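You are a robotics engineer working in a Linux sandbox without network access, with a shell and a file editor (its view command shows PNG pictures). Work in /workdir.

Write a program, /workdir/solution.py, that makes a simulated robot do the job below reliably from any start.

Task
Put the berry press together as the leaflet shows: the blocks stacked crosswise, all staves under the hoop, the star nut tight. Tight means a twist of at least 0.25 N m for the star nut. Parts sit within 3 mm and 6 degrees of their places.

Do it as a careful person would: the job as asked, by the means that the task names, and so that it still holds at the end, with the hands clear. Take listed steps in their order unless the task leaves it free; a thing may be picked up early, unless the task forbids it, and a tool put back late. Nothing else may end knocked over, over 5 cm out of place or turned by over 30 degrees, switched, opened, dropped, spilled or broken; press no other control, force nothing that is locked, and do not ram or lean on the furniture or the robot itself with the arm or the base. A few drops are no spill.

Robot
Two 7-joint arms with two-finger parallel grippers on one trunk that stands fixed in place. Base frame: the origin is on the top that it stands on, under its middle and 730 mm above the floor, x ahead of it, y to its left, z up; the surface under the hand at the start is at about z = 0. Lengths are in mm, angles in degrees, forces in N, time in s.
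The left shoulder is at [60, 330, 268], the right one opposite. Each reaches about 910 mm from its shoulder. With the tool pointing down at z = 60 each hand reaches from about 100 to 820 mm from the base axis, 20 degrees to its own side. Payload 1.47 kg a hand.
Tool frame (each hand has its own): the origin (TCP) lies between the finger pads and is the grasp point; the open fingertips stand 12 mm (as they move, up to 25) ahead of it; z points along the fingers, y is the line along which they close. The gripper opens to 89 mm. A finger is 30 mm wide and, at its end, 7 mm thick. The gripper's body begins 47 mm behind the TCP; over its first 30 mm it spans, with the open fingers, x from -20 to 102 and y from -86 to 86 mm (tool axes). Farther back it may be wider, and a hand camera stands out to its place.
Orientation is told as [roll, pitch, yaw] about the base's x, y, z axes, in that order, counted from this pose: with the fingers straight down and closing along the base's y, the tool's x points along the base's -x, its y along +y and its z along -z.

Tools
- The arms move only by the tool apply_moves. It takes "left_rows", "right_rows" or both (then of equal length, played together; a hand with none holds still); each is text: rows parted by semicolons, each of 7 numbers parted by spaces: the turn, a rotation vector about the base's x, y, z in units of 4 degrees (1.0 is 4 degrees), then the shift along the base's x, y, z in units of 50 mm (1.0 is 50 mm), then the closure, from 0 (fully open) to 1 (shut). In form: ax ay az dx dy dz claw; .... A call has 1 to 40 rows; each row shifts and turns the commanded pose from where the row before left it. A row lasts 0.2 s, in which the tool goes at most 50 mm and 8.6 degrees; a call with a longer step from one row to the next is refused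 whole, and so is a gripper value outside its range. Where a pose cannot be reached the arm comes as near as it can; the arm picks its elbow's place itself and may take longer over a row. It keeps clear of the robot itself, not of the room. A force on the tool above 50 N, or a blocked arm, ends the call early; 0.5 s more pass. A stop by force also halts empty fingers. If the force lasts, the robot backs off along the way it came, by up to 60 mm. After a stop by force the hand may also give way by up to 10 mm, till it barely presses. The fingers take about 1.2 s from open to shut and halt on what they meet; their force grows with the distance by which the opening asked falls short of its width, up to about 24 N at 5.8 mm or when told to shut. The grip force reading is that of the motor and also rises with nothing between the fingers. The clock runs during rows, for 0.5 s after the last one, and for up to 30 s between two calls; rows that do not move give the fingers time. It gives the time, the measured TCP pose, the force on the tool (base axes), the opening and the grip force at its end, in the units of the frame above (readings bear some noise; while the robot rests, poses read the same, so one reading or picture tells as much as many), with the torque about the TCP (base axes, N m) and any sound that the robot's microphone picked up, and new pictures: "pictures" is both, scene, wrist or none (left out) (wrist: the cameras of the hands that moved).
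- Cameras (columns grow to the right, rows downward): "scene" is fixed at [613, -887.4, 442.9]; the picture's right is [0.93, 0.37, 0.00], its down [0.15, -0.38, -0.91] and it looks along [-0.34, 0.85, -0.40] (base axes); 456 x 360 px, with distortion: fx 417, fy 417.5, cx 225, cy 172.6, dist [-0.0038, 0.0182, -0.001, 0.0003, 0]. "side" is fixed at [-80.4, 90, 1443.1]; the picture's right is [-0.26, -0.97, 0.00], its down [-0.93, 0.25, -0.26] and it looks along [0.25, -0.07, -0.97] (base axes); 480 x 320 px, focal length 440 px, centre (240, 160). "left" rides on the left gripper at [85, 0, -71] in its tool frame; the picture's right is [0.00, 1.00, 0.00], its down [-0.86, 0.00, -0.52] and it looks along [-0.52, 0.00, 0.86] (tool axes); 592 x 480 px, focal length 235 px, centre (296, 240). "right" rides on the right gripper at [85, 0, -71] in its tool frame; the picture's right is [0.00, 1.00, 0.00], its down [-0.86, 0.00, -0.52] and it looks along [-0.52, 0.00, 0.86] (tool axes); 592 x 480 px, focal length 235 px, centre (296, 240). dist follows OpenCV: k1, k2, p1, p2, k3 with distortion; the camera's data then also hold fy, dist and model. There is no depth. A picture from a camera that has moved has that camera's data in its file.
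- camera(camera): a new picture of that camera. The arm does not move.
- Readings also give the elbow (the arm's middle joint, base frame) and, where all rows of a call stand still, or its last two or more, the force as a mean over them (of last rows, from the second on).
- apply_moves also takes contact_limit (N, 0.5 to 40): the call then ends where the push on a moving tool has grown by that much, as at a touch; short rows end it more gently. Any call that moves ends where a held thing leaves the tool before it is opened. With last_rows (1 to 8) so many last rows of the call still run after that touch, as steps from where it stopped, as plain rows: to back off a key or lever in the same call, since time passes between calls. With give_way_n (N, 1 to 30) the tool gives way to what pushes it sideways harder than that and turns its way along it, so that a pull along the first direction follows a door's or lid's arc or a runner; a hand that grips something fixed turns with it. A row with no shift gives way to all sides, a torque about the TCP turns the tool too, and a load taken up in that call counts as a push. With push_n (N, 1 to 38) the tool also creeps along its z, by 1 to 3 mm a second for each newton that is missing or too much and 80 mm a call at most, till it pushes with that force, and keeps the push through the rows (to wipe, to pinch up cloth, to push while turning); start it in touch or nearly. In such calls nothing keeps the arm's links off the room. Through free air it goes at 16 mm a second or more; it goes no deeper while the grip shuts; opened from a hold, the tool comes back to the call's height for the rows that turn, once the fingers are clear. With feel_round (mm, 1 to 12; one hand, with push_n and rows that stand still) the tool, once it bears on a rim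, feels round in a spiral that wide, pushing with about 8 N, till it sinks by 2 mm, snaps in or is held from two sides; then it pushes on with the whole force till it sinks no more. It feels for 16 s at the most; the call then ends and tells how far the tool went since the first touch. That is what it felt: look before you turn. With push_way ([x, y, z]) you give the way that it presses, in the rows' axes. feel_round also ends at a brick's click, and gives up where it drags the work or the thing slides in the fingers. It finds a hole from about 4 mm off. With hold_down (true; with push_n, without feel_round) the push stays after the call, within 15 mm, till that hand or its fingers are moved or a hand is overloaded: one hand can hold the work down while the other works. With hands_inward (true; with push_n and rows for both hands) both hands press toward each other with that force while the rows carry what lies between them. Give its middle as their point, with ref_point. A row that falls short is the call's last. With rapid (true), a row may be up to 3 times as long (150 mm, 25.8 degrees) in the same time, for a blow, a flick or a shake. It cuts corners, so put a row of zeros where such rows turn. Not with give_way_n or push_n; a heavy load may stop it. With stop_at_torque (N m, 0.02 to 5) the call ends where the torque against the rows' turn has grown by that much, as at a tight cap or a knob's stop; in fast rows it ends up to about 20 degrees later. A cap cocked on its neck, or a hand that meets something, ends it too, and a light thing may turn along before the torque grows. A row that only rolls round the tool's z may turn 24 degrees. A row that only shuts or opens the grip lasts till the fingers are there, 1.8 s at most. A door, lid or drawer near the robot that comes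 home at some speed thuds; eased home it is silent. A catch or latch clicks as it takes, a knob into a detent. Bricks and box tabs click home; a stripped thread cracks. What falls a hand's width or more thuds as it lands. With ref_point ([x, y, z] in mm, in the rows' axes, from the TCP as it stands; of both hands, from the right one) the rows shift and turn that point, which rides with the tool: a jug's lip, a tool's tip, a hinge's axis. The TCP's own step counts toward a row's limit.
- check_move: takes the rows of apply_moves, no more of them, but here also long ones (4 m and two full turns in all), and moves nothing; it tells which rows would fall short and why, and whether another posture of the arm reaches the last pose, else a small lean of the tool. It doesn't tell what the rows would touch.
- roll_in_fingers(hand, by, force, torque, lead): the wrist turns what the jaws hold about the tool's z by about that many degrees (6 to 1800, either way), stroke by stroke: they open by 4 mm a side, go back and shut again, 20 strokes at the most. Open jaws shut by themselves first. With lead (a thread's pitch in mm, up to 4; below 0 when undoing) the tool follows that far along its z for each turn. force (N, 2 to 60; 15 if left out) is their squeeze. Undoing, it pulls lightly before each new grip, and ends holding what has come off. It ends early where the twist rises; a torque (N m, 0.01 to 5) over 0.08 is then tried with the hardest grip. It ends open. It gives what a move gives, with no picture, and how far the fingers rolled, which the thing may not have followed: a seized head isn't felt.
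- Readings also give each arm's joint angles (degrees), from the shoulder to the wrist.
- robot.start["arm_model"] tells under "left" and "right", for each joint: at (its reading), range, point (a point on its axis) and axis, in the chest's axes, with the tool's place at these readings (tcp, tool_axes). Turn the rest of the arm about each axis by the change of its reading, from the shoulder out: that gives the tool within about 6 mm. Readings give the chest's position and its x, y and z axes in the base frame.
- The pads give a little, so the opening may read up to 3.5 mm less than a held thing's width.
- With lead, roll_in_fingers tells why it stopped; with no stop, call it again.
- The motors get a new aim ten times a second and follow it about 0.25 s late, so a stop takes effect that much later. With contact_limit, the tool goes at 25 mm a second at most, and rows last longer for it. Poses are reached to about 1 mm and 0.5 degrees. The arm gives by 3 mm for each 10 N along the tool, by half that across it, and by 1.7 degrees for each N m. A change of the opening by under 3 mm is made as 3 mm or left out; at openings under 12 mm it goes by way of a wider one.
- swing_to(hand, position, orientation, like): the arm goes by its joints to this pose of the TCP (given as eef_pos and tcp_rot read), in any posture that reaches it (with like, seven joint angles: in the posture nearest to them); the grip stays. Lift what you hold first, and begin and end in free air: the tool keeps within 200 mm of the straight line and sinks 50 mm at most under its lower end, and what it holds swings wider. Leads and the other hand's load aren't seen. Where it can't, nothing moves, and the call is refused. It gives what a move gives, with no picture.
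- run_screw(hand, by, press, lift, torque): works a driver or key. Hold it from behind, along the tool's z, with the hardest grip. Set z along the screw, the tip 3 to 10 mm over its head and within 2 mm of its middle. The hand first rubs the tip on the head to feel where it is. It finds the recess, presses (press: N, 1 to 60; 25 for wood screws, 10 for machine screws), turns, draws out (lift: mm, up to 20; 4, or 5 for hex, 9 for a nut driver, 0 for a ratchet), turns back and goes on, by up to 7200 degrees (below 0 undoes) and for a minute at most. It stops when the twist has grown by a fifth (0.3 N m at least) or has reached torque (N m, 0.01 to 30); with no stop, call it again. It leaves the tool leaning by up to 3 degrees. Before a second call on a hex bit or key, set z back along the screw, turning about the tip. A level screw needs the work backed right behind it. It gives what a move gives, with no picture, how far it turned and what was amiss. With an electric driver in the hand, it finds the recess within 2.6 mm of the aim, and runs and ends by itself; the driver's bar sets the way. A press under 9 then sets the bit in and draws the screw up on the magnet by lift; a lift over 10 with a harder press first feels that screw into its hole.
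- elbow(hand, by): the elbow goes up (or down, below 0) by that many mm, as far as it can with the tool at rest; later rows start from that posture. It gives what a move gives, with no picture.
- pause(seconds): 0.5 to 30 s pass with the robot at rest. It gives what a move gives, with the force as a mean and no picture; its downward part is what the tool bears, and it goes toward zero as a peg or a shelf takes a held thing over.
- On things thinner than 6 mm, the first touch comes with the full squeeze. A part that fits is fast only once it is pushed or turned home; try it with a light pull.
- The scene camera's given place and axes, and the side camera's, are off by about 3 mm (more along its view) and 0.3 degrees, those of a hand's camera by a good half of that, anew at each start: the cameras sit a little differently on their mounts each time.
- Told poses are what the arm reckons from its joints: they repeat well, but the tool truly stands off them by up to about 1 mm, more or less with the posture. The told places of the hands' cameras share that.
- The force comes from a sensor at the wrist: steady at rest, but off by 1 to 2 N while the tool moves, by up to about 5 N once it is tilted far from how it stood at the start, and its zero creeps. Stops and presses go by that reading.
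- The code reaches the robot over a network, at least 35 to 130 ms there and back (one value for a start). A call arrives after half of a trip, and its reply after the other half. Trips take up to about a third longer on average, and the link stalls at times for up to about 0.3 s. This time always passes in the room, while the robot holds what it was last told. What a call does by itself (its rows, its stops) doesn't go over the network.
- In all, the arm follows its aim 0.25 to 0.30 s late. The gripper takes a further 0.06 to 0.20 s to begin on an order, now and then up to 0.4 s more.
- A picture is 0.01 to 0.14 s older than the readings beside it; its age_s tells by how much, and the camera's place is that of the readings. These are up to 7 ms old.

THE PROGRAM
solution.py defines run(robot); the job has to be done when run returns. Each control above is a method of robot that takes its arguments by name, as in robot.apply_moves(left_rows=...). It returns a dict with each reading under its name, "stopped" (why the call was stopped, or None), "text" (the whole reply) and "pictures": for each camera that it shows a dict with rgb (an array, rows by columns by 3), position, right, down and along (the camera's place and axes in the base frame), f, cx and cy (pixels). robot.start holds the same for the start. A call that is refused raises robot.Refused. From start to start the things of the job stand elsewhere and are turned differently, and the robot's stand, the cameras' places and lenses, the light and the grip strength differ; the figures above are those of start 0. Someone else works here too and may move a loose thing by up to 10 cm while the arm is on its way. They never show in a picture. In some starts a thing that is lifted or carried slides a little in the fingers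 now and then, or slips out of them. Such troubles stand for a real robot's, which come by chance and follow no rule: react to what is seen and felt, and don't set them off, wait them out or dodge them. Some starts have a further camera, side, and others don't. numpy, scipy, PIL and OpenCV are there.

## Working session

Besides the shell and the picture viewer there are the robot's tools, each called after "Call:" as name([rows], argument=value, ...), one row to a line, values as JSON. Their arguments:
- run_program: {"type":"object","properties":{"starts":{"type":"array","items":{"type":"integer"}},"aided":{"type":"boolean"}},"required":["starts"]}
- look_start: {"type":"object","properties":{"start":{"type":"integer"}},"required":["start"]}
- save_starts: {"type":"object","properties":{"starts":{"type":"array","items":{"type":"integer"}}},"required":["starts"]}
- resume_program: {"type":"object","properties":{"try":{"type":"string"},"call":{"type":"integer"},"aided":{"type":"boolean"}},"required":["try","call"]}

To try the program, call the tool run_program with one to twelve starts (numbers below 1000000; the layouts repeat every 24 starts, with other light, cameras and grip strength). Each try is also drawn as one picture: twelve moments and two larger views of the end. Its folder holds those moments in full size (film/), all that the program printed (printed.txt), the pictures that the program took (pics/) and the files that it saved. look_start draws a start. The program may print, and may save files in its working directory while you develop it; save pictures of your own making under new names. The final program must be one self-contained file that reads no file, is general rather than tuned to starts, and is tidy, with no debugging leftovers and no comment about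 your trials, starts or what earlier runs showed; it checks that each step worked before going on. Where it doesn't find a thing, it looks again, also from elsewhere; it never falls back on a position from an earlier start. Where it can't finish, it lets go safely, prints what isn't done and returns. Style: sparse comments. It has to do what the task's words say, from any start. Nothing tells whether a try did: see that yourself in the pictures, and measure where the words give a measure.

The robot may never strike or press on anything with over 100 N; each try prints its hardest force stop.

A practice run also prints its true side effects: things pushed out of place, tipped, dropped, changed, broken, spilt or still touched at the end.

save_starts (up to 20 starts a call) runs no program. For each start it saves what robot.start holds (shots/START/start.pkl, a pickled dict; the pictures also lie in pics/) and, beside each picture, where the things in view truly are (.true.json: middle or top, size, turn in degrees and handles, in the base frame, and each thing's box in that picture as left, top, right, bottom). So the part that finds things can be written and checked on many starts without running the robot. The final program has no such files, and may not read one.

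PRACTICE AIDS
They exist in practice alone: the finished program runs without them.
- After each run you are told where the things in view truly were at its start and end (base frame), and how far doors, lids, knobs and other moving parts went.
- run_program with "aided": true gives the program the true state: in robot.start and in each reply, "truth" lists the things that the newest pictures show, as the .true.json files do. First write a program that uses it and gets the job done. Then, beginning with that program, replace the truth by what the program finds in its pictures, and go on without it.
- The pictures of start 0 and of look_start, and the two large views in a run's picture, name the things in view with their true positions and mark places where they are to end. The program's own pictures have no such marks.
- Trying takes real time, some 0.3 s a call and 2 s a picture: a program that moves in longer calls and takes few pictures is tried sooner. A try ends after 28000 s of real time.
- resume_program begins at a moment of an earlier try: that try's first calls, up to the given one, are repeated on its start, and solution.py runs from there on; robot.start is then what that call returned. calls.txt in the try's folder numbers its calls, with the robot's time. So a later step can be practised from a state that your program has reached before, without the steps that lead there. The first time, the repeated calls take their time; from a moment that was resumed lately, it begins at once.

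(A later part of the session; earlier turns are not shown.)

```bash
cd /workdir; cat src/d_vision.py src/e_search.py
```

```text
# ---------------------------------------------------------------- vision

BINS = 12
NOISE = 4.0


class Mount:
    """How a hand camera sits, against the place that is told for it."""

    SPREAD = vec(1.5, 1.5, 2.5, 0.2, 0.2, 0.2)

    def __init__(self):
        self.error, self.white = np.zeros(6), np.ones(3)

    @property
    def pose(self):
        return Pose(self.error[:3], from_rotvec(self.error[3:]))


class View:
    def __init__(self, picture, mount, tool, opening):
        self.told = Pose(picture['position'], np.c_[picture['right'], picture['down'], picture['along']])
        self.f, self.centre = picture['f'], vec(picture['cx'], picture['cy']) - 0.5
        self.mount, self.tool = mount, tool
        self.rgb = np.ascontiguousarray(picture['rgb'])
        self.free = np.pad(np.ones(np.subtract(self.rgb.shape[:2], 10), bool), 5)
        self.mask(*tool(hand_corners(opening)[:10]))

    @property
    def pose(self):
        return self.told @ self.mount.pose

    def project(self, points):
        p = self.pose.local(points)
        return self.centre + self.f * p[..., :2] / np.maximum(p[..., 2:], 1)

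    def shows(self, points):
        u, v = np.clip(self.project(points).round(), 0, vec(*self.free.shape[::-1]) - 1).astype(int).T
        return self.free[v, u] & (norm(self.pose.t - points) < 600)

    def colours(self, points):
        u, v = self.project(points).round().astype(int).T
        return self.image[v, u]

    def rays(self, pixels):
        return np.c_[(pixels - self.centre) / self.f, np.ones(len(pixels))] @ self.pose.R.T

    def mask(self, *bodies):
        """Leaves out what these convex bodies hide."""
        covered = np.zeros(self.free.shape, np.uint8)
        for points in bodies:
            cv2.fillConvexPoly(covered, cv2.convexHull(self.project(points).round().astype(np.int32)), 1)
        self.free &= cv2.dilate(covered, np.ones((5, 5), np.uint8)) == 0

    def image(self):
        return cv2.GaussianBlur(self.rgb.astype(np.float32), (0, 0), 0.6)

    def edges(self):
        """For each direction, how much an edge is at or near each pixel."""
        image = cv2.GaussianBlur(self.image, (0, 0), 0.6)
        gx, gy = (cv2.Scharr(image, cv2.CV_32F, k, 1 - k, scale=1 / 32) for k in (1, 0))
        xx, yy, xy = (cv2.GaussianBlur(v[..., 0] + v[..., 1] + v[..., 2], (0, 0), 0.6) for v in (gx * gx, gy * gy, gx * gy))
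        across, power = np.arctan2(2 * xy, xx - yy) / 2, np.hypot(2 * xy, xx - yy)
        v, u = np.indices(power.shape, np.float32)
        du, dv = np.cos(across), np.sin(across)
        ridge = power / (power + NOISE ** 2)
        for side in (-1, 1):
            ridge *= power >= cv2.remap(power, u + side * du, v + side * dv, cv2.INTER_LINEAR)
        ridge, across = (255 * ridge).astype(np.uint8), (np.degrees(across) % 180).astype(np.uint8)
        maps = []
        for k in range(BINS):
            agreement = 255 * np.sin(np.radians(np.arange(256) + 0.5) - k * np.pi / BINS) ** 16
            thin = cv2.multiply(ridge, cv2.LUT(across, agreement.astype(np.uint8)), scale=1 / 255)
            for share in (0.95, 0.7, 0.5):
                thin = np.maximum(thin, cv2.convertScaleAbs(cv2.dilate(thin, np.ones((3, 3), np.uint8)), alpha=share))
            maps.append(thin)
        return np.array(maps)

    def segments(self):
        """Straight edges, each as the rays through its two ends."""
        found = [cv2.createLineSegmentDetector(quant=1.2).detect(self.rgb[..., k].copy())[0] for k in (0, 1)]
        ends = np.concatenate([f.reshape(-1, 2, 2) for f in found if f is not None] + [np.empty((0, 2, 2))])
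        u, v = ends.mean(1).astype(int).T
        ends = ends[(norm(ends[:, 0] - ends[:, 1]) > 18) & self.free[v, u]]
        twin = np.triu(np.abs(ends[:, None] - ends).max((2, 3)) < 2.5, 1).any(0)
        return self.rays(ends[~twin].reshape(-1, 2)).reshape(-1, 2, 3)


def support(views, points, tangents, faces=None, smooth=None):
    """Edge evidence for these edge elements, summed over the views, and the number of views that show each."""
    total, seen = np.zeros((2, len(points)), np.float32)
    points, tangents = points.astype(np.float32), tangents.astype(np.float32)
    for view in views:
        camera = view.pose
        R, ray = camera.R.astype(np.float32), points - camera.t.astype(np.float32)
        x, y, z = (ray @ R).T
        z = np.maximum(z, 1)
        u, v = x / z * view.f + np.float32(view.centre[0] + 0.5), y / z * view.f + np.float32(view.centre[1] + 0.5)
        rows, columns = view.free.shape
        i = np.flatnonzero((u > 0) & (u < columns) & (v > 0) & (v < rows) & (z < 520))
        i = i[view.free[v[i].astype(int), u[i].astype(int)]]
        if faces is not None:
            first, second = np.einsum('nkj,nj->kn', faces[i], ray[i]) < 0
            i = i[np.where(smooth[i], first ^ second, first | second)]
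        a, b, c = (tangents[i] @ R).T
        direction = np.arctan2(b - y[i] / z[i] * c, a - x[i] / z[i] * c)
        total[i] += view.edges[np.rint(direction * (BINS / np.pi)).astype(int) % BINS, v[i].astype(int), u[i].astype(int)]
        seen[i] += 1
    return total / 255, seen


def rough_scores(views, shape, t, R, stride=1):
    pick = slice(None, None, stride)
    scores = []
    for k in range(0, len(t), 2000):
        back = R[k:k + 2000].transpose(0, 2, 1).astype(np.float32)
        points, tangents = shape.points[pick] @ back + t[k:k + 2000, None], shape.tangents[pick] @ back
        faces = shape.faces[pick].reshape(-1, 3).astype(np.float32) @ back
        smooth = np.tile(shape.smooth[pick], len(back))
        total, seen = support(views, points.reshape(-1, 3), tangents.reshape(-1, 3), faces.reshape(-1, 2, 3), smooth)
        size = points.shape[1]
        scores.append(total.reshape(-1, size).sum(1) / (seen.reshape(-1, size).sum(1) + size / 4))
    return np.concatenate(scores) if scores else np.empty(0)


def hidden(eyes, points, things):
    """Which of the points the things hide from the eye that goes with each."""
    result = np.zeros(len(points), bool)
    for thing in things:
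        start, way = thing.pose.local(points), (eyes - points) @ thing.pose.R
        way = np.where(np.abs(way) < 1e-6, 1e-6, way)
        for middle, half in thing.shape.solids:
            a, b = (middle - half - start) / way, (middle + half - start) / way
            near, far = np.minimum(a, b).max(1), np.maximum(a, b).min(1)
            result |= (near < far) & (far > 0.01) & (near < 1)
    return result


def around(thing, others):
    return [o for o in others if o is not thing and norm(o.pose.t - thing.pose.t) < 220 + o.shape.radius]


class Match:
    """A thing's edge points that the views should show, and the picture edges found next to them."""

    def __init__(self, thing, views, others=()):
        self.thing, self.views = thing, views
        shape, pose = thing.shape, thing.pose
        points, faces = pose(shape.points), shape.faces @ pose.R.T
        self.cameras = [view.pose for view in views]
        chosen = []
        for k, (view, camera) in enumerate(zip(views, self.cameras)):
            facing = np.einsum('nkj,nj->nk', faces, unit(camera.t - points))
            ok = view.shows(points) & np.where(shape.smooth, facing.prod(1) < 0, facing.max(1) > 0.05)
            ok &= np.abs(np.sum(unit(camera.t - points) * (shape.tangents @ pose.R.T), 1)) < 0.96
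            chosen.append(np.c_[np.full(ok.sum(), k), np.flatnonzero(ok)])
        self.view, self.index = np.concatenate(chosen).T
        eyes = np.array([camera.t for camera in self.cameras])
        clear = ~hidden(eyes[self.view], points[self.index], around(thing, others) + [thing] * (shape is NUT))
        self.view, self.index = self.view[clear], self.index[clear]

    def measure(self, span):
        """Seeks the edges up to span pixels off; sets their offsets, weights and pull on the points."""
        shape, pose = self.thing.shape, self.thing.pose
        R = np.array([camera.R for camera in self.cameras])[self.view]
        f = vec(*(view.f for view in self.views))[self.view, None]
        self.points = pose(shape.points[self.index])
        self.local = p = np.einsum('nj,njk->nk', self.points - np.array([c.t for c in self.cameras])[self.view], R)
        t = np.einsum('nj,njk->nk', shape.tangents[self.index] @ pose.R.T, R)
        xy = p[:, :2] / p[:, 2:]
        along = unit(t[:, :2] - xy * t[:, 2:])
        across = along[:, ::-1] * (-1, 1)
        self.local_pull = np.c_[across, -np.sum(across * xy, 1)] * f / p[:, 2:]
        self.pull = np.einsum('njk,nk->nj', R, self.local_pull)
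        steps = np.arange(-int(2 * span) - 4, int(2 * span) + 5) / 2
        spots = f * xy + np.array([view.centre for view in self.views])[self.view]
        grid = spots[:, None, None] + vec(-1.5, 0, 1.5)[:, None, None] * along[:, None, None] + steps[:, None] * across[:, None, None]
        grid = grid.astype(np.float32)
        patch = np.empty((len(p), 3, len(steps), 3), np.float32)
        for k in np.unique(self.view):
            mine = self.view == k
            strip = cv2.remap(self.views[k].image, grid[mine].reshape(mine.sum(), -1, 2), None, cv2.INTER_LINEAR)
            patch[mine] = strip.reshape(mine.sum(), 3, -1, 3)
        profile = patch.mean(1)
        slope = np.sum(((profile[:, 3:] - profile[:, :-3]) / 1.5) ** 2, 2)
        drift = np.sum(((patch[:, 2] - patch[:, 0]) / 3) ** 2, 2)[:, 2:-3]
        before, peak, after = slope[:, :-2], slope[:, 1:-1], slope[:, 2:]
        offsets = steps[2:-3] + 0.25 + 0.25 * np.clip((after - before) / (2 * peak - before - after + 1e-6), -1, 1)
        quality = peak / (peak + 4 * drift + NOISE ** 2) * ((peak >= before) & (peak > after))
        liking = quality * (peak + 1) ** 0.1 / (1 + (offsets / (0.6 * span)) ** 2)
        best = np.arange(len(p)), liking.argmax(1)
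        self.offset, self.quality = offsets[best], quality[best]
        self.weight = self.quality / (1 + (self.offset / (0.4 * span)) ** 2) ** (1 if span > 2.5 else 2)
        self.closeness = (quality / (1 + (offsets / 1.1) ** 4)).max(1)
        return self

    def jacobian(self):
        return np.c_[self.pull, np.radians(np.cross(self.points - self.thing.pose.t, self.pull))]

    @property
    def score(self):
        return self.closeness.sum() / (len(self.closeness) + 15)

    def score_across(self, axis):
        """The score of those edges that a shift across this axis would move."""
        weights = 1 - (unit(self.pull) @ axis) ** 2
        return weights @ self.closeness / (weights.sum() + 1)

    @property
    def coverage(self):
        return len(self.index) / np.sum(~self.thing.shape.smooth)


ANY = vec(20, 20, 20, 20, 20, 20)
LEVEL = vec(20, 20, 5, 0.01, 0.01, 20)
SLIDING = vec(3, 3, 0.01, 0.01, 0.01, 1)
EDGE_SPREAD = 1.0


def fit(thing, views, others=(), spread=ANY, spans=(6, 6, 4, 4, 3, 2, 2), axes=np.eye(3)):
    """Moves the thing onto its edges, as far as the spread (mm and degrees about the axes) lets it."""
    origin, frame = thing.pose, np.kron(np.eye(2), axes)
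    prior = frame @ np.diag(spread ** -2.0) @ frame.T
    for k, span in enumerate(spans):
        if k % 3 == 0:
            match = Match(thing, views, others)
        if len(match.index) < 10:
            break
        J, weight = match.measure(span).jacobian(), match.weight / EDGE_SPREAD ** 2
        moved = np.r_[thing.pose.t - origin.t, rotvec(thing.pose.R @ origin.R.T)]
        step = np.linalg.solve(J.T * weight @ J + prior + 0.02 * np.eye(6), J.T * weight @ match.offset - prior @ moved)
        thing.pose = Pose(thing.pose.t + step[:3], from_rotvec(step[3:]) @ thing.pose.R)
    return rate(thing, views, others)


def rate(thing, views, others=()):
    match = Match(thing, views, others)
    thing.score = match.measure(2).score * tint(thing, views, others) if len(match.index) else 0.0
    return match


def tint(thing, views, others):
    """How well the thing's inside has its colour in the pictures."""
    if thing.shape.colour is None:
        return 1.0
    points, eyes, places, colours = thing.pose(thing.shape.core[::7]), [], [], []
    for view in views:
        shown = points[view.shows(points)]
        eyes.append(np.broadcast_to(view.pose.t, shown.shape))
        places.append(shown)
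        colours.append(view.colours(shown) / view.mount.white)
    open_to_view = ~hidden(np.concatenate(eyes), np.concatenate(places), around(thing, others))
    return min(1.0, thing.shape.colour(*np.concatenate(colours)[open_to_view].T))


def calibrate(things, views, others, spreads):
    """Fits the things and the cameras' mounts together."""
    mounts = list({id(view.mount): view.mount for view in views}.values())
    owner = np.array([mounts.index(view.mount) for view in views])
    prior = np.concatenate([Mount.SPREAD] * len(mounts) + spreads) ** -2.0
    for span in (5, 4, 3, 3, 2, 2, 2):
        H, g = np.diag(prior), np.zeros(len(prior))
        g[:6 * len(mounts)] = -prior[:6 * len(mounts)] * np.concatenate([m.error for m in mounts])
        for k, thing in enumerate(things, len(mounts)):
            match = Match(thing, views, others)
            if not len(match.index):
                continue
            J = np.zeros((len(match.index), len(prior)))
            J[:, 6 * k:6 * k + 6] = match.measure(span).jacobian()
            camera = -np.c_[match.local_pull, np.radians(np.cross(match.local, match.local_pull))]
            for m in range(len(mounts)):
                J[:, 6 * m:6 * m + 6] = camera * (owner[match.view] == m)[:, None]
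            H += J.T * match.weight @ J
            g += J.T * match.weight @ match.offset
        steps = np.linalg.solve(H, g).reshape(-1, 6)
        for mount, step in zip(mounts, steps):
            mount.error += step
        for thing, step in zip(things, steps[len(mounts):]):
            thing.pose = Pose(thing.pose.t + step[:3], from_rotvec(step[3:]) @ thing.pose.R)


def balance(views, mat):
    """Takes the grey mat as each camera's white."""
    points = mat.pose(vec(*itertools.product(range(-140, 141, 20), range(-400, 401, 20), [MAT])))
    for mount in {view.mount for view in views}:
        colours = np.concatenate([view.colours(points[view.shows(points)]) for view in views if view.mount is mount]) + 1
        shares = colours / colours.mean(1, keepdims=True)
        mount.white = np.median(shares[np.ptp(shares, axis=1) < 0.35], 0)
# ---------------------------------------------------------------- finding things

def edge_lines(views, region, top):
    """Straight edges in space, from pairs of views and borne out by the others."""
    low, high = np.r_[region[0], -6], np.r_[region[1], top]
    eyes = np.array([view.pose.t for view in views])
    lines, owners = [], []
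    for a, view in enumerate(views):
        rays = view.segments
        apart = norm(eyes - eyes[a])
        for b in [b for b in np.argsort(apart) if apart[b] > 40][:7]:
            other = views[b].segments
            planes = unit(np.cross(other[:, 0], other[:, 1]))
            depth = (planes @ (eyes[b] - eyes[a])) / (rays @ planes.T + 1e-9)
            height = eyes[a, 2] + depth * rays[:, :, 2:]
            crossing = np.abs(unit(np.cross(rays[:, 0], rays[:, 1])) @ planes.T) < 0.985
            i, j = np.nonzero(((height > low[2]) & (height < top) & (depth > 0)).all(1) & crossing)
            ends = eyes[a] + depth[i, :, j][..., None] * rays[i]
            first, last = unit(other[j, 0]), unit(other[j, 1])
            place = np.einsum('nkj,nj->nk', unit(ends - eyes[b]) - first[:, None], last - first) / norm(last - first)[:, None] ** 2
            shared = np.minimum(place.max(1), 1) - np.maximum(place.min(1), 0)
            keep = (shared > 0.6 * np.maximum(np.ptp(place, axis=1), 1)) & ((ends > low) & (ends < high)).all((1, 2))
            keep &= norm(ends[:, 0] - ends[:, 1]) > 35
            lines.append(ends[keep])
            owners.append(a * 10000 + i[keep])
    lines, owners = np.concatenate(lines + [np.empty((0, 2, 3))]), np.concatenate(owners + [[]])
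    way = lines[:, 1] - lines[:, 0]
    points = lines[:, :1] + np.linspace(0.08, 0.92, 8)[:, None] * way[:, None]
    total, seen = support(views, points.reshape(-1, 3), np.repeat(unit(way), 8, 0))
    score = total.reshape(-1, 8).sum(1) / (seen.reshape(-1, 8).sum(1) + 8)
    order = np.argsort(-score)
    order = order[np.sort(np.unique(owners[order], return_index=True)[1])]
    kept = np.empty((0, 2, 3))
    for line in lines[order[score[order] > 0.3]]:
        if not (np.minimum(norm(kept - line).max(1), norm(kept - line[::-1]).max(1)) < 5).any():
            kept = np.r_[kept, [line]]
    return kept


def box_seeds(views, shape, lines, ceiling):
    """For each line, the best pose of a box that has it as a long edge."""
    long_axis = int(shape.half.argmax())
    axes = np.roll(np.eye(3), -long_axis, 1)
    length, wide, thick = shape.half @ axes
    lengths = norm(lines[:, 1] - lines[:, 0])
    t, R, owners = [], [], []
    for k in np.flatnonzero((lengths > 0.9 * length) & (lengths < 2.2 * length)):
        start, end = lines[k]
        d = unit(end - start)
        u = unit(np.cross(d, EZ if abs(d[2]) < 0.9 else EX))
        across = polar(1, np.arange(0, 360, 10)) @ np.array([u, np.cross(d, u), d])
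        frames = np.stack([np.tile(d, (36, 1)), across, np.cross(d, across)], 2)
        middles = [(start + end) / 2] if lengths[k] > 2 * length - 8 else [start + d * length, end - d * length]
        for middle, side in itertools.product(middles, (-1, 1)):
            centres = middle + frames @ vec(0, wide, side * thick)
            lowest = centres[:, 2] - np.abs(frames[:, 2]) @ (length, wide, thick)
            rests = (lowest > -6) & (lowest < ceiling)
            t.append(centres[rests])
            R.append(frames[rests] @ axes.T)
            owners.append(np.full(rests.sum(), k))
    if not t:
        return []
    t, R, owners = np.concatenate(t), np.concatenate(R), np.concatenate(owners)
    scores = rough_scores(views, shape, t, R, stride=5)
    order = np.argsort(-scores)
    order = order[np.sort(np.unique(owners[order], return_index=True)[1])]
    return [Thing(shape, Pose(t[k], R[k]), scores[k]) for k in order]


def board_seeds(views, lines):
    seeds = []
    for start, end in lines:
        uphill = unit(end - start) * np.sign(end[2] - start[2])
        if abs(90 - angle(uphill, EZ) - BOARD_SLOPE) < 6 and norm(end - start) > 60:
            R = turn(EZ, heading(uphill) - 90) @ turn(EX, BOARD_SLOPE)
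            foot = start + uphill * (3 - start[2]) / uphill[2]
            seeds += [Pose(foot + R @ (BOARD.half * (side, 1, -1)), R) for side in (-1, 1)]
    scores = rough_scores(views, BOARD, np.array([p.t for p in seeds]), np.array([p.R for p in seeds]))
    return [Thing(BOARD, pose, score) for pose, score in zip(seeds, scores)]


class Planes:
    """Evidence for level edges at given heights, on a grid over a region."""

    CELL, WAYS = 2.5, 8

    def __init__(self, views, region):
        self.views, self.maps = views, {}
        self.grid = np.stack(np.meshgrid(*(np.arange(a, b, self.CELL) for a, b in zip(*region)), [0.0], indexing='ij'), -1)[:, :, 0]

    def at(self, z):
        if z not in self.maps:
            points = self.grid.reshape(-1, 3) + z * EZ
            sums = [support(self.views, points, np.tile(polar(1, k * 180 / self.WAYS), (len(points), 1))) for k in range(self.WAYS)]
            self.maps[z] = np.array([total / (seen + 0.7) for total, seen in sums]).reshape(self.WAYS, *self.grid.shape[:2])
        return self.maps[z]

    def seeds(self, shape, R, z, yaws, count):
        """The best poses of the shape, turned by R and then by each yaw, with its top outline at z."""
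        points, tangents = shape.points @ R.T, shape.tangents @ R.T
        level = np.abs(tangents[:, 2]) < 0.1
        heights, numbers = np.unique(points[level, 2].round() + 1e-3, return_counts=True)
        top = heights[np.argmax(numbers + heights * 0.1)]
        pick = np.flatnonzero(level & (np.abs(points[:, 2] - top) < 3))
        pick = pick[::1 + len(pick) // 60]
        rim = int(norm(points[pick, :2]).max() / self.CELL) + 2
        evidence = np.pad(self.at(z), ((0, 0), (rim, rim), (rim, rim)))
        rows, columns = self.grid.shape[:2]
        scores = np.zeros((len(yaws), rows, columns), np.float32)
        for score, yaw in zip(scores, yaws):
            cells = np.rint(points[pick] @ turn(EZ, yaw).T / self.CELL).astype(int) + rim
            ways = np.rint((heading(tangents[pick].T) + yaw) * self.WAYS / 180).astype(int) % self.WAYS
            for (i, j, _), k in zip(cells, ways):
                score += evidence[k, i:i + rows, j:j + columns]
        best = scores.max(0) / len(pick)
        i, j = np.nonzero((best == cv2.dilate(best, np.ones((7, 7)))) & (best > 0.15))
        return [Thing(shape, Pose(self.grid[i[k], j[k]] + (z - top) * EZ, turn(EZ, yaws[scores[:, i[k], j[k]].argmax()]) @ R), best[i[k], j[k]])
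                for k in np.argsort(-best[i, j])[:count]]


def usual_rests(shape):
    """Turn, height of the top outline and yaws to try, for the ways in which the shape usually lies."""
    upright, half_turn = np.eye(3), np.arange(0, 180, 7.5)
    return {PRESS: [(upright, 50, np.arange(0, 36, 6))],
            UNDERLAY: [(upright, 8, np.arange(-10, 11))],
            RACK: [(upright, 26, np.arange(0, 180, 3))],
            STRAINER: [(upright, 8, [0])],
            DISC: [(upright, 16, [0]), (upright, 8, [0])],
            HOOP: [(upright, 26, [0]), (upright, 16, [0])],
            NUT: [(upright, 50, np.arange(0, 60, 10))],
            PLATE: [(upright, z, np.arange(0, 360, 7.5)) for z in (16, 26)],
            BLOCK: [(R, 26, half_turn) for R in (upright, turn(EX, 90))],
            STAVE: [(upright, 104, half_turn), (turn(EX, 90), 16, half_turn)]}[shape]


def odd_rests(shape):
    tilts = {NUT: (0, 75, 90, 180), STRAINER: (0, 15, 155), HOOP: (0, 15, 180), DISC: (0, 20, 90), PLATE: (0, 15)}
    return [turn(EY, tilt) for tilt in tilts.get(shape, ())]


def overlap(a, b, depth=4.0):
    """Whether two things would have to pass through each other."""
    if UNDERLAY in (a.shape, b.shape):
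        return a.shape is b.shape
    if norm(a.middle - b.middle) > a.shape.radius + b.shape.radius:
        return False
    if {a.shape, b.shape} == {RACK, STAVE} and abs(a.pose.R[2, 2] * b.pose.R[2, 2]) > 0.95:
        return False
    for first, second in ((a, b), (b, a)):
        points = second.pose.local(first.pose(first.shape.core))
        if any((box_distance(points - middle, half) < 3 - depth).any() for middle, half in second.shape.solids):
            return True
    return a.shape is b.shape and norm(a.middle - b.middle) < 9


def alike(a, b):
    if norm(a.pose.t - b.pose.t) > 7:
        return False
    return (np.abs(np.sum(a.pose.R * b.pose.R, 0)) > 0.95).all()


def polish(thing, views, others):
    """Tries the poses next to this one in which a box matches nearly as well."""
    k = int(thing.shape.half.argmax())
    along, wide, thick = np.roll(np.eye(3), -k, 0)
    tries = [Pose(R=turn(along, a)) for a in (90, 25, -25)] + [Pose(5 * s * way) for s in (-1, 1) for way in (along, wide, thick)]
    for change in tries:
        rival = Thing(thing.shape, thing.pose @ change)
        fit(rival, views, [o for o in others if o is not thing], spans=(5, 4, 3, 2, 2))
        if rival.score > thing.score + 0.01 and rival.skin[:, 2].min() > -5:
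            thing.pose, thing.score = rival.pose, rival.score


class Search:
    """Looks for things anywhere in a region that these views show, where they rest about as high as one of the floors."""

    def __init__(self, views, region, floors=(0,)):
        self.views, self.region, self.floors = views, region, floors
        self.planes, self.ceiling = Planes(views, region), max(floors) + 45

    def rests(self, thing):
        return thing.shape is UNDERLAY or -5 < thing.skin[:, 2].min() < self.ceiling

    def lines(self):
        return edge_lines(self.views, self.region, 290)

    def seeds(self, shape):
        if shape is BOARD:
            return board_seeds(self.views, self.lines)
        seeds = [seed for R, z, yaws in usual_rests(shape) for floor in self.floors
                 for seed in self.planes.seeds(shape, R, z + floor, yaws, 20 * shape.count)]
        if shape in (BLOCK, STAVE):
            seeds += box_seeds(self.views, shape, self.lines[self.lines[:, :, 2].max(1) < self.ceiling + 90], self.ceiling)
        return seeds

    def stray_seeds(self, shape, known, floor):
        """Poses, lying any way round, where there are edges that no known thing accounts for."""
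        grid, busy = self.planes.grid, self.planes.at(floor + 20).max(0)
        taken = np.concatenate([t.pose(t.shape.points) if t.shape is UNDERLAY else t.skin for t in known])
        busy = cv2.GaussianBlur(busy * (cKDTree(taken[:, :2]).query(grid[..., :2])[0] > (0 if floor else 10)), (0, 0), 6)
        i, j = np.nonzero(busy == cv2.dilate(busy, np.ones((17, 17))))
        turns = np.array([turn(EZ, yaw) @ R for R in odd_rests(shape) for yaw in range(0, 360, 15)])
        centres = -turns @ shape.middle
        centres[:, 2] = floor + 4 - (turns[:, 2] @ shape.skin.T).min(1)
        steps = vec(*itertools.product(range(-16, 17, 4), range(-16, 17, 4), [0]))
        seeds = []
        for k in np.argsort(-busy[i, j])[:10]:
            spot = grid[i[k], j[k]]
            views = sorted((v for v in self.views if v.shows(spot[None])[0]), key=lambda v: norm(v.pose.t - spot))[:4]
            t, R = (spot + steps[:, None] + centres).reshape(-1, 3), np.tile(turns, (len(steps), 1, 1))
            scores = rough_scores(views, shape, t, R, 1 + len(shape.points) // 70)
            seeds += [Thing(shape, Pose(t[n], R[n]), scores[n]) for n in np.argsort(-scores)[:12]]
        return seeds

    def choose(self, seeds, count, known):
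        """The best matches, count at the most, that leave room for the known things and each other."""
        tried, found = [], []
        for seed in sorted(seeds, key=lambda thing: -thing.score):
            if len(tried) >= 10 + 12 * count or seed.score < 0.25:
                break
            crowd = sum(norm(seed.pose.t - other.pose.t) < 20 for other in tried)
            if crowd < 4 and not any(alike(seed, other) for other in tried) and not any(overlap(seed, other, 6) for other in known):
                tried.append(seed)
        for thing in tried:
            fit(thing, self.views, known, LEVEL if thing.shape in (PRESS, UNDERLAY) else ANY)
        tried = [t for t in tried if t.shape is BOARD or (t.pose.t[:2] == np.clip(t.pose.t[:2], *self.region)).all()]
        while len(found) < count:
            tried = [t for t in tried if t.score > 0.2 and self.rests(t) and not any(overlap(t, other) for other in found[-1:] or known)]
            for thing in tried:
                if found and norm(thing.pose.t - found[-1].pose.t) < 150:
                    rate(thing, self.views, known + found)
            best = max(tried, key=lambda thing: thing.score, default=None)
            if best is not None and best.shape in (BLOCK, STAVE):
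                polish(best, self.views, known + found)
            if best is None or best.score < best.shape.convincing:
                break
            found.append(best)
        return found

    def find(self, shape, count, known, hints=()):
        found = self.choose(self.seeds(shape) + [Thing(shape, hint.pose, 1.0) for hint in hints if hint.shape is shape], count, known)
        if len(found) < count and odd_rests(shape):
            seeds = [seed for floor in self.floors for seed in self.stray_seeds(shape, known + found, floor)]
            found += self.choose(seeds, count - len(found), known + found)
        return found
```

```bash
cd /workdir; cat harness.py; cat rl.py; cat lg; cat brief; cat dev.py; cat ed.py
```

```text
import os
os.environ.setdefault('OMP_NUM_THREADS','1')
import sys; sys.path.insert(0,'/workdir')
import dev,pickle,cv2,time,traceback,functools,numpy as np
cv2.setNumThreads(1)
S=dev.load(); globals().update({k:v for k,v in S.__dict__.items() if not k.startswith('__')})
open('built.py','w').write(dev.build())
LOG=open('log.txt','w'); T0=time.time(); ST=dict(n=0,t=0,truth={},pic=0,rt=0,job=None,view=None)
os.makedirs('ov',exist_ok=True)
def log(*a): print('%4d %5.0f %4.0f'%(ST['n'],ST['t'],time.time()-T0),*a,file=LOG,flush=True)
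NAME={'round strainer':STRAINER,'half pressing plate':PLATE,'press block':BLOCK,'red thrust disc':DISC,'basket stave':STAVE}
def f1(v): return '('+' '.join('%.1f'%x for x in np.ravel(v))+')'
def desc(t):
    R=t.pose.R; return '%s %s y%.1f t%.1f sc%.2f%s'%(t.shape.name,f1(t.middle),heading(R[:,0]),angle(R[:,2],EZ),t.score,'L' if t.level else '')
def err(t):
    L=[k for k in ST['truth'] if NAME.get(k['name']) is t.shape]
    if not L: return ''
    k=min(L,key=lambda k:norm(np.array(k['centre'])-t.middle)); e=t.middle-k['centre']
    if norm(e)>25: return ''
    return 'ERR%s true y%s t%s'%(f1(e),k['yaw'],k['tilt'])
class Proxy:
    def __init__(s,r): s.r=r; s.start=r.start; s.Refused=r.Refused
    def __getattr__(s,name):
        f=getattr(s.r,name)
        def call(**k):
            t=time.time(); ST['n']+=1
            try: r=f(**k)
            except s.r.Refused as e:
                log('   REFUSED',name,str(e)[:200]); raise
            ST['rt']+=time.time()-t; ST['t']=r.get('time',ST['t'])
            if name=='camera': ST['truth']=r.get('truth',[])
            hand=k.get('hand') or k.get('camera') or ('left' if 'left_rows' in k else 'right')
            if name=='check_move':
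                if 'every row is in reach' not in r['text']: log('   CHECK',r['text'][:300])
            elif name!='camera':
                log('      .',name[:5],hand[0],f1(r[hand+'_eef_pos']),f1(r[hand+'_tcp_rot']),'F',f1(r[hand+'_wrist_force']),'op',r[hand+'_opening'],'j7 %.0f'%r[hand+'_joint angles'][6],(r.get('stopped') or '').replace('the force on the tool changed by as much as was asked','TOUCH').split('; the commanded')[0][:160])
                snd=[v for kk,v in r.items() if 'sound' in kk or 'heard' in kk]
                if snd: log('   SOUND',snd)
            return r
        return call
COL={'stave':(0,255,0),'block':(255,255,0),'base':(0,255,255)}
def overlay(view,tag,things=None):
    allt=ST['job'].scene.things; s=2
    im=cv2.resize(view.rgb[...,::-1],None,fx=s,fy=s,interpolation=cv2.INTER_CUBIC)
    for t in things or allt:
        if not len(t.shape.points): continue
        m=Match(t,[view],allt)
        for u,v in view.project(t.pose(t.shape.points[m.index])):
            cv2.circle(im,(int(((u+.5)*s-.5)*16),int(((v+.5)*s-.5)*16)),16,COL.get(t.shape.name,(255,0,255)),-1,cv2.LINE_AA,4)
    cv2.imwrite('ov/%04d_%s.jpg'%(view.n,tag),im,[1,88])
def dump(tag):
    J=ST['job']
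    d=dict(things=[(t.shape.name,t.pose.t,t.pose.R,t.score,t.level,t.moves,[(i,j) for i,st in enumerate(STAGES) for j,q in enumerate(st.seats) if q is t.seat]) for t in J.scene.things],
        arms=[dict(error=a.mount.error.copy(),white=a.mount.white,claw=a.claw,aim=(a.aim.t,a.aim.R),load=J.scene.things.index(a.load) if a.load in J.scene.things else None,hold=a.hold and (a.hold.t,a.hold.R),width=a.width) for a in J.arms],start={k:v for k,v in J.robot.start.items() if k!='pictures'})
    pickle.dump(d,open('ov/%04d_%s.state'%(ST['n'],tag),'wb'))
def wrap(cls,name,before=None,after=None):
    raw=cls.__dict__[name]; static=isinstance(raw,staticmethod); f=raw.__func__ if static else raw
    def g(*a,**k):
        c=before(*a,**k) if before else None
        try: r=f(*a,**k)
        except Trouble as e:
            if after: after(c,e,*a,**k)
            raise
        if after: after(c,r,*a,**k)
        return r
    setattr(cls,name,staticmethod(g) if static else g)
def a_look(c,v,arm):
    v.n=ST['n']; ST['view']=v
    pickle.dump(dict(jpg=cv2.imencode('.png',v.rgb)[1],told=(v.told.t,v.told.R),f=v.f,centre=v.centre,tool=(v.tool.t,v.tool.R),opening=arm.opening,hand=arm.name,error=arm.mount.error.copy(),white=arm.mount.white,truth=ST['truth'],hold=arm.load and (arm.load.shape.name,arm.hold.t,arm.hold.R,arm.taken.hand.R),things=[(t.shape.name,t.pose.t,t.pose.R,t.level,bool(t.seat)) for t in ST['job'].scene.things]),open('ov/%04d.view'%v.n,'wb'))
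wrap(Arm,'look',after=a_look)
def a_survey(c,r,w,*a,**k):
    log('SURVEY',r or '',[f1(a.mount.error*[1,1,1,10,10,10]) for a in w.arms],'missing',[(s.name,w.scene.missing(s)) for s in (RACK,BOARD,*PARTS) if w.scene.missing(s)])
    for t in w.scene.things[1:]:
        if t not in c: log('    ',desc(t),err(t))
wrap(Watch,'survey',lambda w:[],a_survey)
wrap(Watch,'find_missing',lambda w,*a,**k:(log('FIND',a and a[0]),list(w.scene.things))[1],a_survey)
def a_gone(c,r,w,things,views,*a):
    if r: log('  GONE',[desc(t) for t in r]); overlay(views[-1],'gone')
wrap(Watch,'gone',after=a_gone)
def a_refine(c,r,w,t,views):
    log('   refine',desc(t),'moved',f1(t.pose.t-c.t),'%.1f'%c.gap(t.pose)[1],err(t),r or ''); overlay(views[-1],'refine',[t])
wrap(Watch,'refine',lambda w,t,v:t.pose,a_refine)
wrap(Watch,'review',lambda w,t,v:t.pose,a_refine)
wrap(Watch,'audit',lambda w,v:log('AUDIT',len(v)),lambda c,r,w,v:[log('    ',desc(t),'seat' if t.seat else 'LOOSE',err(t),r or '') for t in w.scene.parts if norm((t.middle-w.scene.press.pose.t)[:2])<110 and not t.seat])
def a_press(c,r,w,views): log('   press moved',f1(w.scene.press.pose.t-c.t),'%.2f'%c.gap(w.scene.press.pose)[1],r if isinstance(r,Exception) else f1(np.r_[r.t,rotvec(r.R)]))
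wrap(Watch,'refine_press',lambda w,v:w.scene.press.pose,a_press)
def a_load(c,r,w,arm,view):
    d=arm.hold@c.inv(); t=arm.load
    log('   load',desc(t),'in hand',f1(arm.hold(t.shape.middle)-c(t.shape.middle)),f1(rotvec(d.R)),err(t)); overlay(view,'load',[t,w.scene.press])
wrap(Watch,'follow_load',lambda w,arm,v:arm.hold,a_load)
def a_plan(c,m,j,st):
    if isinstance(m,Exception): return log('PLAN failed',st.name,m)
    if isinstance(m,Shove): return log('PLAN shove ASIDE %.1fs'%(time.time()-c),desc(m.thing),m.arm.name,f1(m.by),'gap %.1f'%m.pick.gap)
    log('PLAN',st.name,'%.1fs'%(time.time()-c),desc(m.thing),m.arm.name,'final' if isinstance(m.put.pose,Goal) else 'ASIDE','to',f1(m.put.pose.t),'gap %.1f %.1f'%(m.pick.gap,m.put.gap),'cost %.1f %.1f %.1f'%(m.pick.cost,m.pick.grasp.cost,m.put.cost),'w',m.pick.grasp.width,'op',m.pick.opening,m.put.opening,'tilt %d %d'%(angle(m.pick.hand.R[:,2],-EZ),angle(m.put.hand.R[:,2],-EZ)))
wrap(Job,'plan',lambda j,st:(dump('plan'),time.time())[1],a_plan)
def a_lower(c,r,j,arm,target,stage): log('  LOWER',r or '','calls',ST['n']-c[0],'height %.1f'%(arm.load.pose.t[2]-target.t[2]),'side',f1((arm.aim.t-c[1])[:2]))
wrap(Job,'lower',lambda j,arm,*a:(ST['n'],arm.aim.t),a_lower)
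def a_check(c,r,j,arm,t,seat):
    log('  CHECK',desc(t),'seated' if t.seat else 'NOT SEATED' if seat else 'aside',f1(misfit(t,j.scene.press.pose@seat)) if seat else '',err(t),r or '')
wrap(Job,'check',after=a_check)
class Abort(Exception): pass
def b_step(j,st):
    n=sum(bool(t.seat) for t in j.scene.parts); ST['best']=max(ST.get('best',0),n); ST.setdefault('cnt',collections.Counter())[n]+=1
    if n<ST['best']-ST.get('back',2) or ST['cnt'][n]>ST.get('limit',9) or n>=ST.get('upto',99): raise Abort('%d seated, best %d'%(n,ST['best']))
wrap(Job,'step',b_step,lambda c,r,*a:r and log('TROUBLE',r))
wrap(Job,'recover',after=lambda c,r,*a:r and log('TROUBLE in recover',r))
wrap(Planner,'put_down',lambda p,arm,goals:log('  REPLAN put',len(goals)))
def b_roll(*a,**k):
    if ST.get('noroll'): raise Abort('nut engaged')
wrap(Arm,'roll',b_roll)
wrap(Job,'feel_top',after=lambda c,r,*a:log('  NUT TOP',r))
AIM=open('aim.txt','w')
wrap(Arm,'move',after=lambda c,r,a,*p,**k:print(ST['n'],a.name,int(r is True),int('contact_limit' in k),int(bool(a.load)),*np.round(np.r_[a.aim.t,a.pose.t-a.aim.t,rotvec(a.pose.R@a.aim.R.T)],2),file=AIM,flush=True))
wrap(Job,'trim',lambda j,arm,t:(ST['n'],arm.load.pose.t-t.t),lambda c,r,j,arm,t:log('  TRIM',ST['n']-c[0],f1(c[1]),f1(arm.load.pose.t-t.t)))
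init=Job.__init__
def init2(s,r): init(s,r); ST['job']=s
Job.__init__=init2
SH={s.name:s for s in (STAND,PRESS,UNDERLAY,RACK,BOARD,HOOP,STRAINER,DISC,PLATE,NUT,BLOCK,STAVE)}
def restore(J,d):
    J.scene.things[:]=[]
    for n,t,R,sc,lv,mv,seat in d['things']:
        k=Thing(SH[n],Pose(t,Rotation.from_matrix(R).as_matrix()),sc); k.level,k.moves=lv,mv; k.seat=STAGES[seat[0][0]].seats[seat[0][1]] if seat else None; J.scene.things.append(k)
    J.scene.shift_press(J.scene.press.pose)
    for k in J.scene.things:
        if k.seat and 'snap' in ST: k.pose=J.scene.press.pose@k.seat
    for a,e in zip(J.arms,d['arms']):
        a.mount.error,a.mount.white,a.claw,a.aim,a.width=e['error'],e['white'],e['claw'],Pose(*e['aim']),e['width']
        a.aim=a.pose if max(a.aim.gap(a.pose))>3 else a.aim
        if e['load'] is not None: a.load,a.hold=J.scene.things[e['load']],Pose(*e['hold'])
def main(robot,state=None):
    robot=Proxy(robot)
    if state:
        d=pickle.load(open(state,'rb')); robot.start={**d['start'],**robot.start}; ST['n']=int(os.path.basename(state)[:4])
        Watch.survey=lambda w:restore(ST['job'],d)
    try: S.run(robot)
    except Abort as e:
        log('ABORT',e); print('ABORT',e)
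    except Exception:
        log('CRASH',traceback.format_exc()); print('CRASH')
    log('END','undone',[s.name for s in ST['job'].scene.undone()],'robot time %.0f'%ST['rt'])
from vt import *
import glob,os
def f1(v): return '('+' '.join('%.1f'%x for x in np.ravel(v))+')'
class FR:
    def __init__(s,st): s.start=st
def state(run,n):
    f=[f for f in sorted(glob.glob(f'runs/{run}/ov/*.state')) if int(os.path.basename(f)[:4])<=n][-1]
    d=pickle.load(open(f,'rb')); J=Job(FR(d['start'])); J.scene.things[:]=[]
    for n,t,R,sc,lv,mv,seat in d['things']:
        k=Thing(SH[n],Pose(t,R),sc); k.level,k.moves=lv,mv; k.seat=STAGES[seat[0][0]].seats[seat[0][1]] if seat else None; J.scene.things.append(k)
    for a,e in zip(J.arms,d['arms']):
        a.mount.error,a.mount.white,a.claw,a.aim,a.width=e['error'],e['white'],e['claw'],Pose(*e['aim']),e['width']
    return J
def view(run,n,J=None):
    d=pickle.load(open(f'runs/{run}/ov/%04d.view'%n,'rb')); t,R=d['told']
    if J: m=J.arms[HANDS.index(d['hand'])].mount
    else: m=Mount(); m.error,m.white=d['error'],d['white']
    v=View(dict(position=t,right=R[:,0],down=R[:,1],along=R[:,2],f=d['f'],cx=d['centre'][0]+.5,cy=d['centre'][1]+.5,rgb=cv2.imdecode(d['jpg'],1)),m,Pose(*d['tool']),d['opening']); v.truth=d['truth']; v.hand=d['hand']; v.n=n
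    return v
def numbers(run): return [int(os.path.basename(f)[:4]) for f in sorted(glob.glob(f'runs/{run}/ov/*.view'))]
def near(J,p,shape=None): return min([t for t in J.scene.things if shape in (None,t.shape)],key=lambda t:norm(t.middle-p))
def scene_at(run,n):
    """job with the scene as it was at view n, and the view"""
    d=pickle.load(open(f'runs/{run}/ov/%04d.view'%n,'rb')); J=state(run,max(n,int(os.path.basename(sorted(glob.glob(f'runs/{run}/ov/*.state'))[0])[:4])))
    J.scene.things[:]=[]
    for nm,t,R,lv,seat in d['things']:
        k=Thing(SH[nm],Pose(t,R)); k.level=lv; k.seat=seat or None; J.scene.things.append(k)
    v=view(run,n,J); arm=J.arms[HANDS.index(d['hand'])]; arm.pose=arm.aim=v.tool; arm.opening=d['opening']; arm.load=None
    if d['hold']:
        nm,t,R,TR=d['hold']; arm.hold=Pose(t,R); arm.load=near(J,(v.tool@arm.hold)(SH[nm].middle),SH[nm]); arm.load.pose=v.tool@arm.hold
        arm.taken=Way(Pose(R=TR),Grasp(Pose(),0),0)
    return J,arm,v
NAME={'round strainer':STRAINER,'half pressing plate':PLATE,'press block':BLOCK,'red thrust disc':DISC,'basket stave':STAVE}
def err(t,truth):
    L=[k for k in truth if NAME.get(k['name']) is t.shape]
    if not L: return None
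    k=min(L,key=lambda k:norm(np.array(k['centre'])-t.middle)); e=t.middle-k['centre']
    return e if norm(e)<30 else None
#!/bin/bash
# lg run from to [all]
f=runs/$1/log.txt
if [ -n "$4" ]; then awk -v a=$2 -v b=$3 '$1>=a && $1<=b' $f | cut -c1-200; else awk -v a=${2:-0} -v b=${3:-99999} '$1>=a && $1<=b' $f | grep -v '^.\{15\}       \.' | grep -v "press moved\|CHECK [lr][ei][fg]" | cut -c1-200; fi
#!/bin/bash
# brief run... : troubles and odd things
for r in "$@"; do echo "== $r"; awk '
/TROUBLE|REFUSED|FIND|GONE|AUDIT|ABORT|CRASH|END|REPLAN|SOUND|NOT SEATED|PLAN failed|NUT TOP|LOOSE|SURVEY/ {print substr($0,1,190); next}
/LOWER/ { for(i=1;i<=NF;i++) if($i=="calls" && $(i+1)>3) print substr($0,1,150); next}
/ PLAN / { if ($0 ~ /ASIDE/ && $0 !~ /PLAN staves/) print substr($0,1,190); else { match($0,/ [0-9.]+s /); if (substr($0,RSTART+1,RLENGTH-3)+0>15) print substr($0,1,190)} }
/ CHECK .* seated \(/ { match($0,/seated \([0-9.]+ [0-9.]+/); split(substr($0,RSTART+8,RLENGTH-8),a," "); if (a[1]>2.0||a[2]>3) print substr($0,1,160)}
' runs/$r/log.txt; done
import sys,glob,pickle,types,time
import numpy as np, cv2
np.set_printoptions(precision=2,suppress=True,linewidth=170)
def build():
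    return '\n\n'.join(open(f).read() for f in sorted(glob.glob('/workdir/src/*.py')))
def load():
    m=types.ModuleType('sol'); src=build(); open('/workdir/_built.py','w').write(src); exec(compile(src,'/workdir/_built.py','exec'),m.__dict__); sys.modules['sol']=m; return m
OFF={6:(0,100),8:(0,100),9:(-50,150),10:(-50,50),13:(0,50),15:(0,100),19:(0,100),21:(0,100),23:(-50,150)}
def off(i): return np.array([*OFF.get(i%24,(0,0)),0.])
def data(i): return pickle.load(open(f'/workdir/data/{i}.pkl','rb'))
def sub(f,a,b,c=1):
    f='/workdir/'+f; s=open(f).read(); assert s.count(a)>=1,(f,a); open(f,'w').write(s.replace(a,b,c))
def between(f,a,b,new):
    f='/workdir/'+f; s=open(f).read(); i=s.index(a); j=s.index(b,i) if b else len(s); open(f,'w').write(s[:i]+new+s[j:])
A,B,C,D,E,F,G,H,I,J=['src/'+n+'.py' for n in 'a_base b_arm c_shapes d_vision e_search f_plan g_scene h_pilot i_watch j_job'.split()]
```

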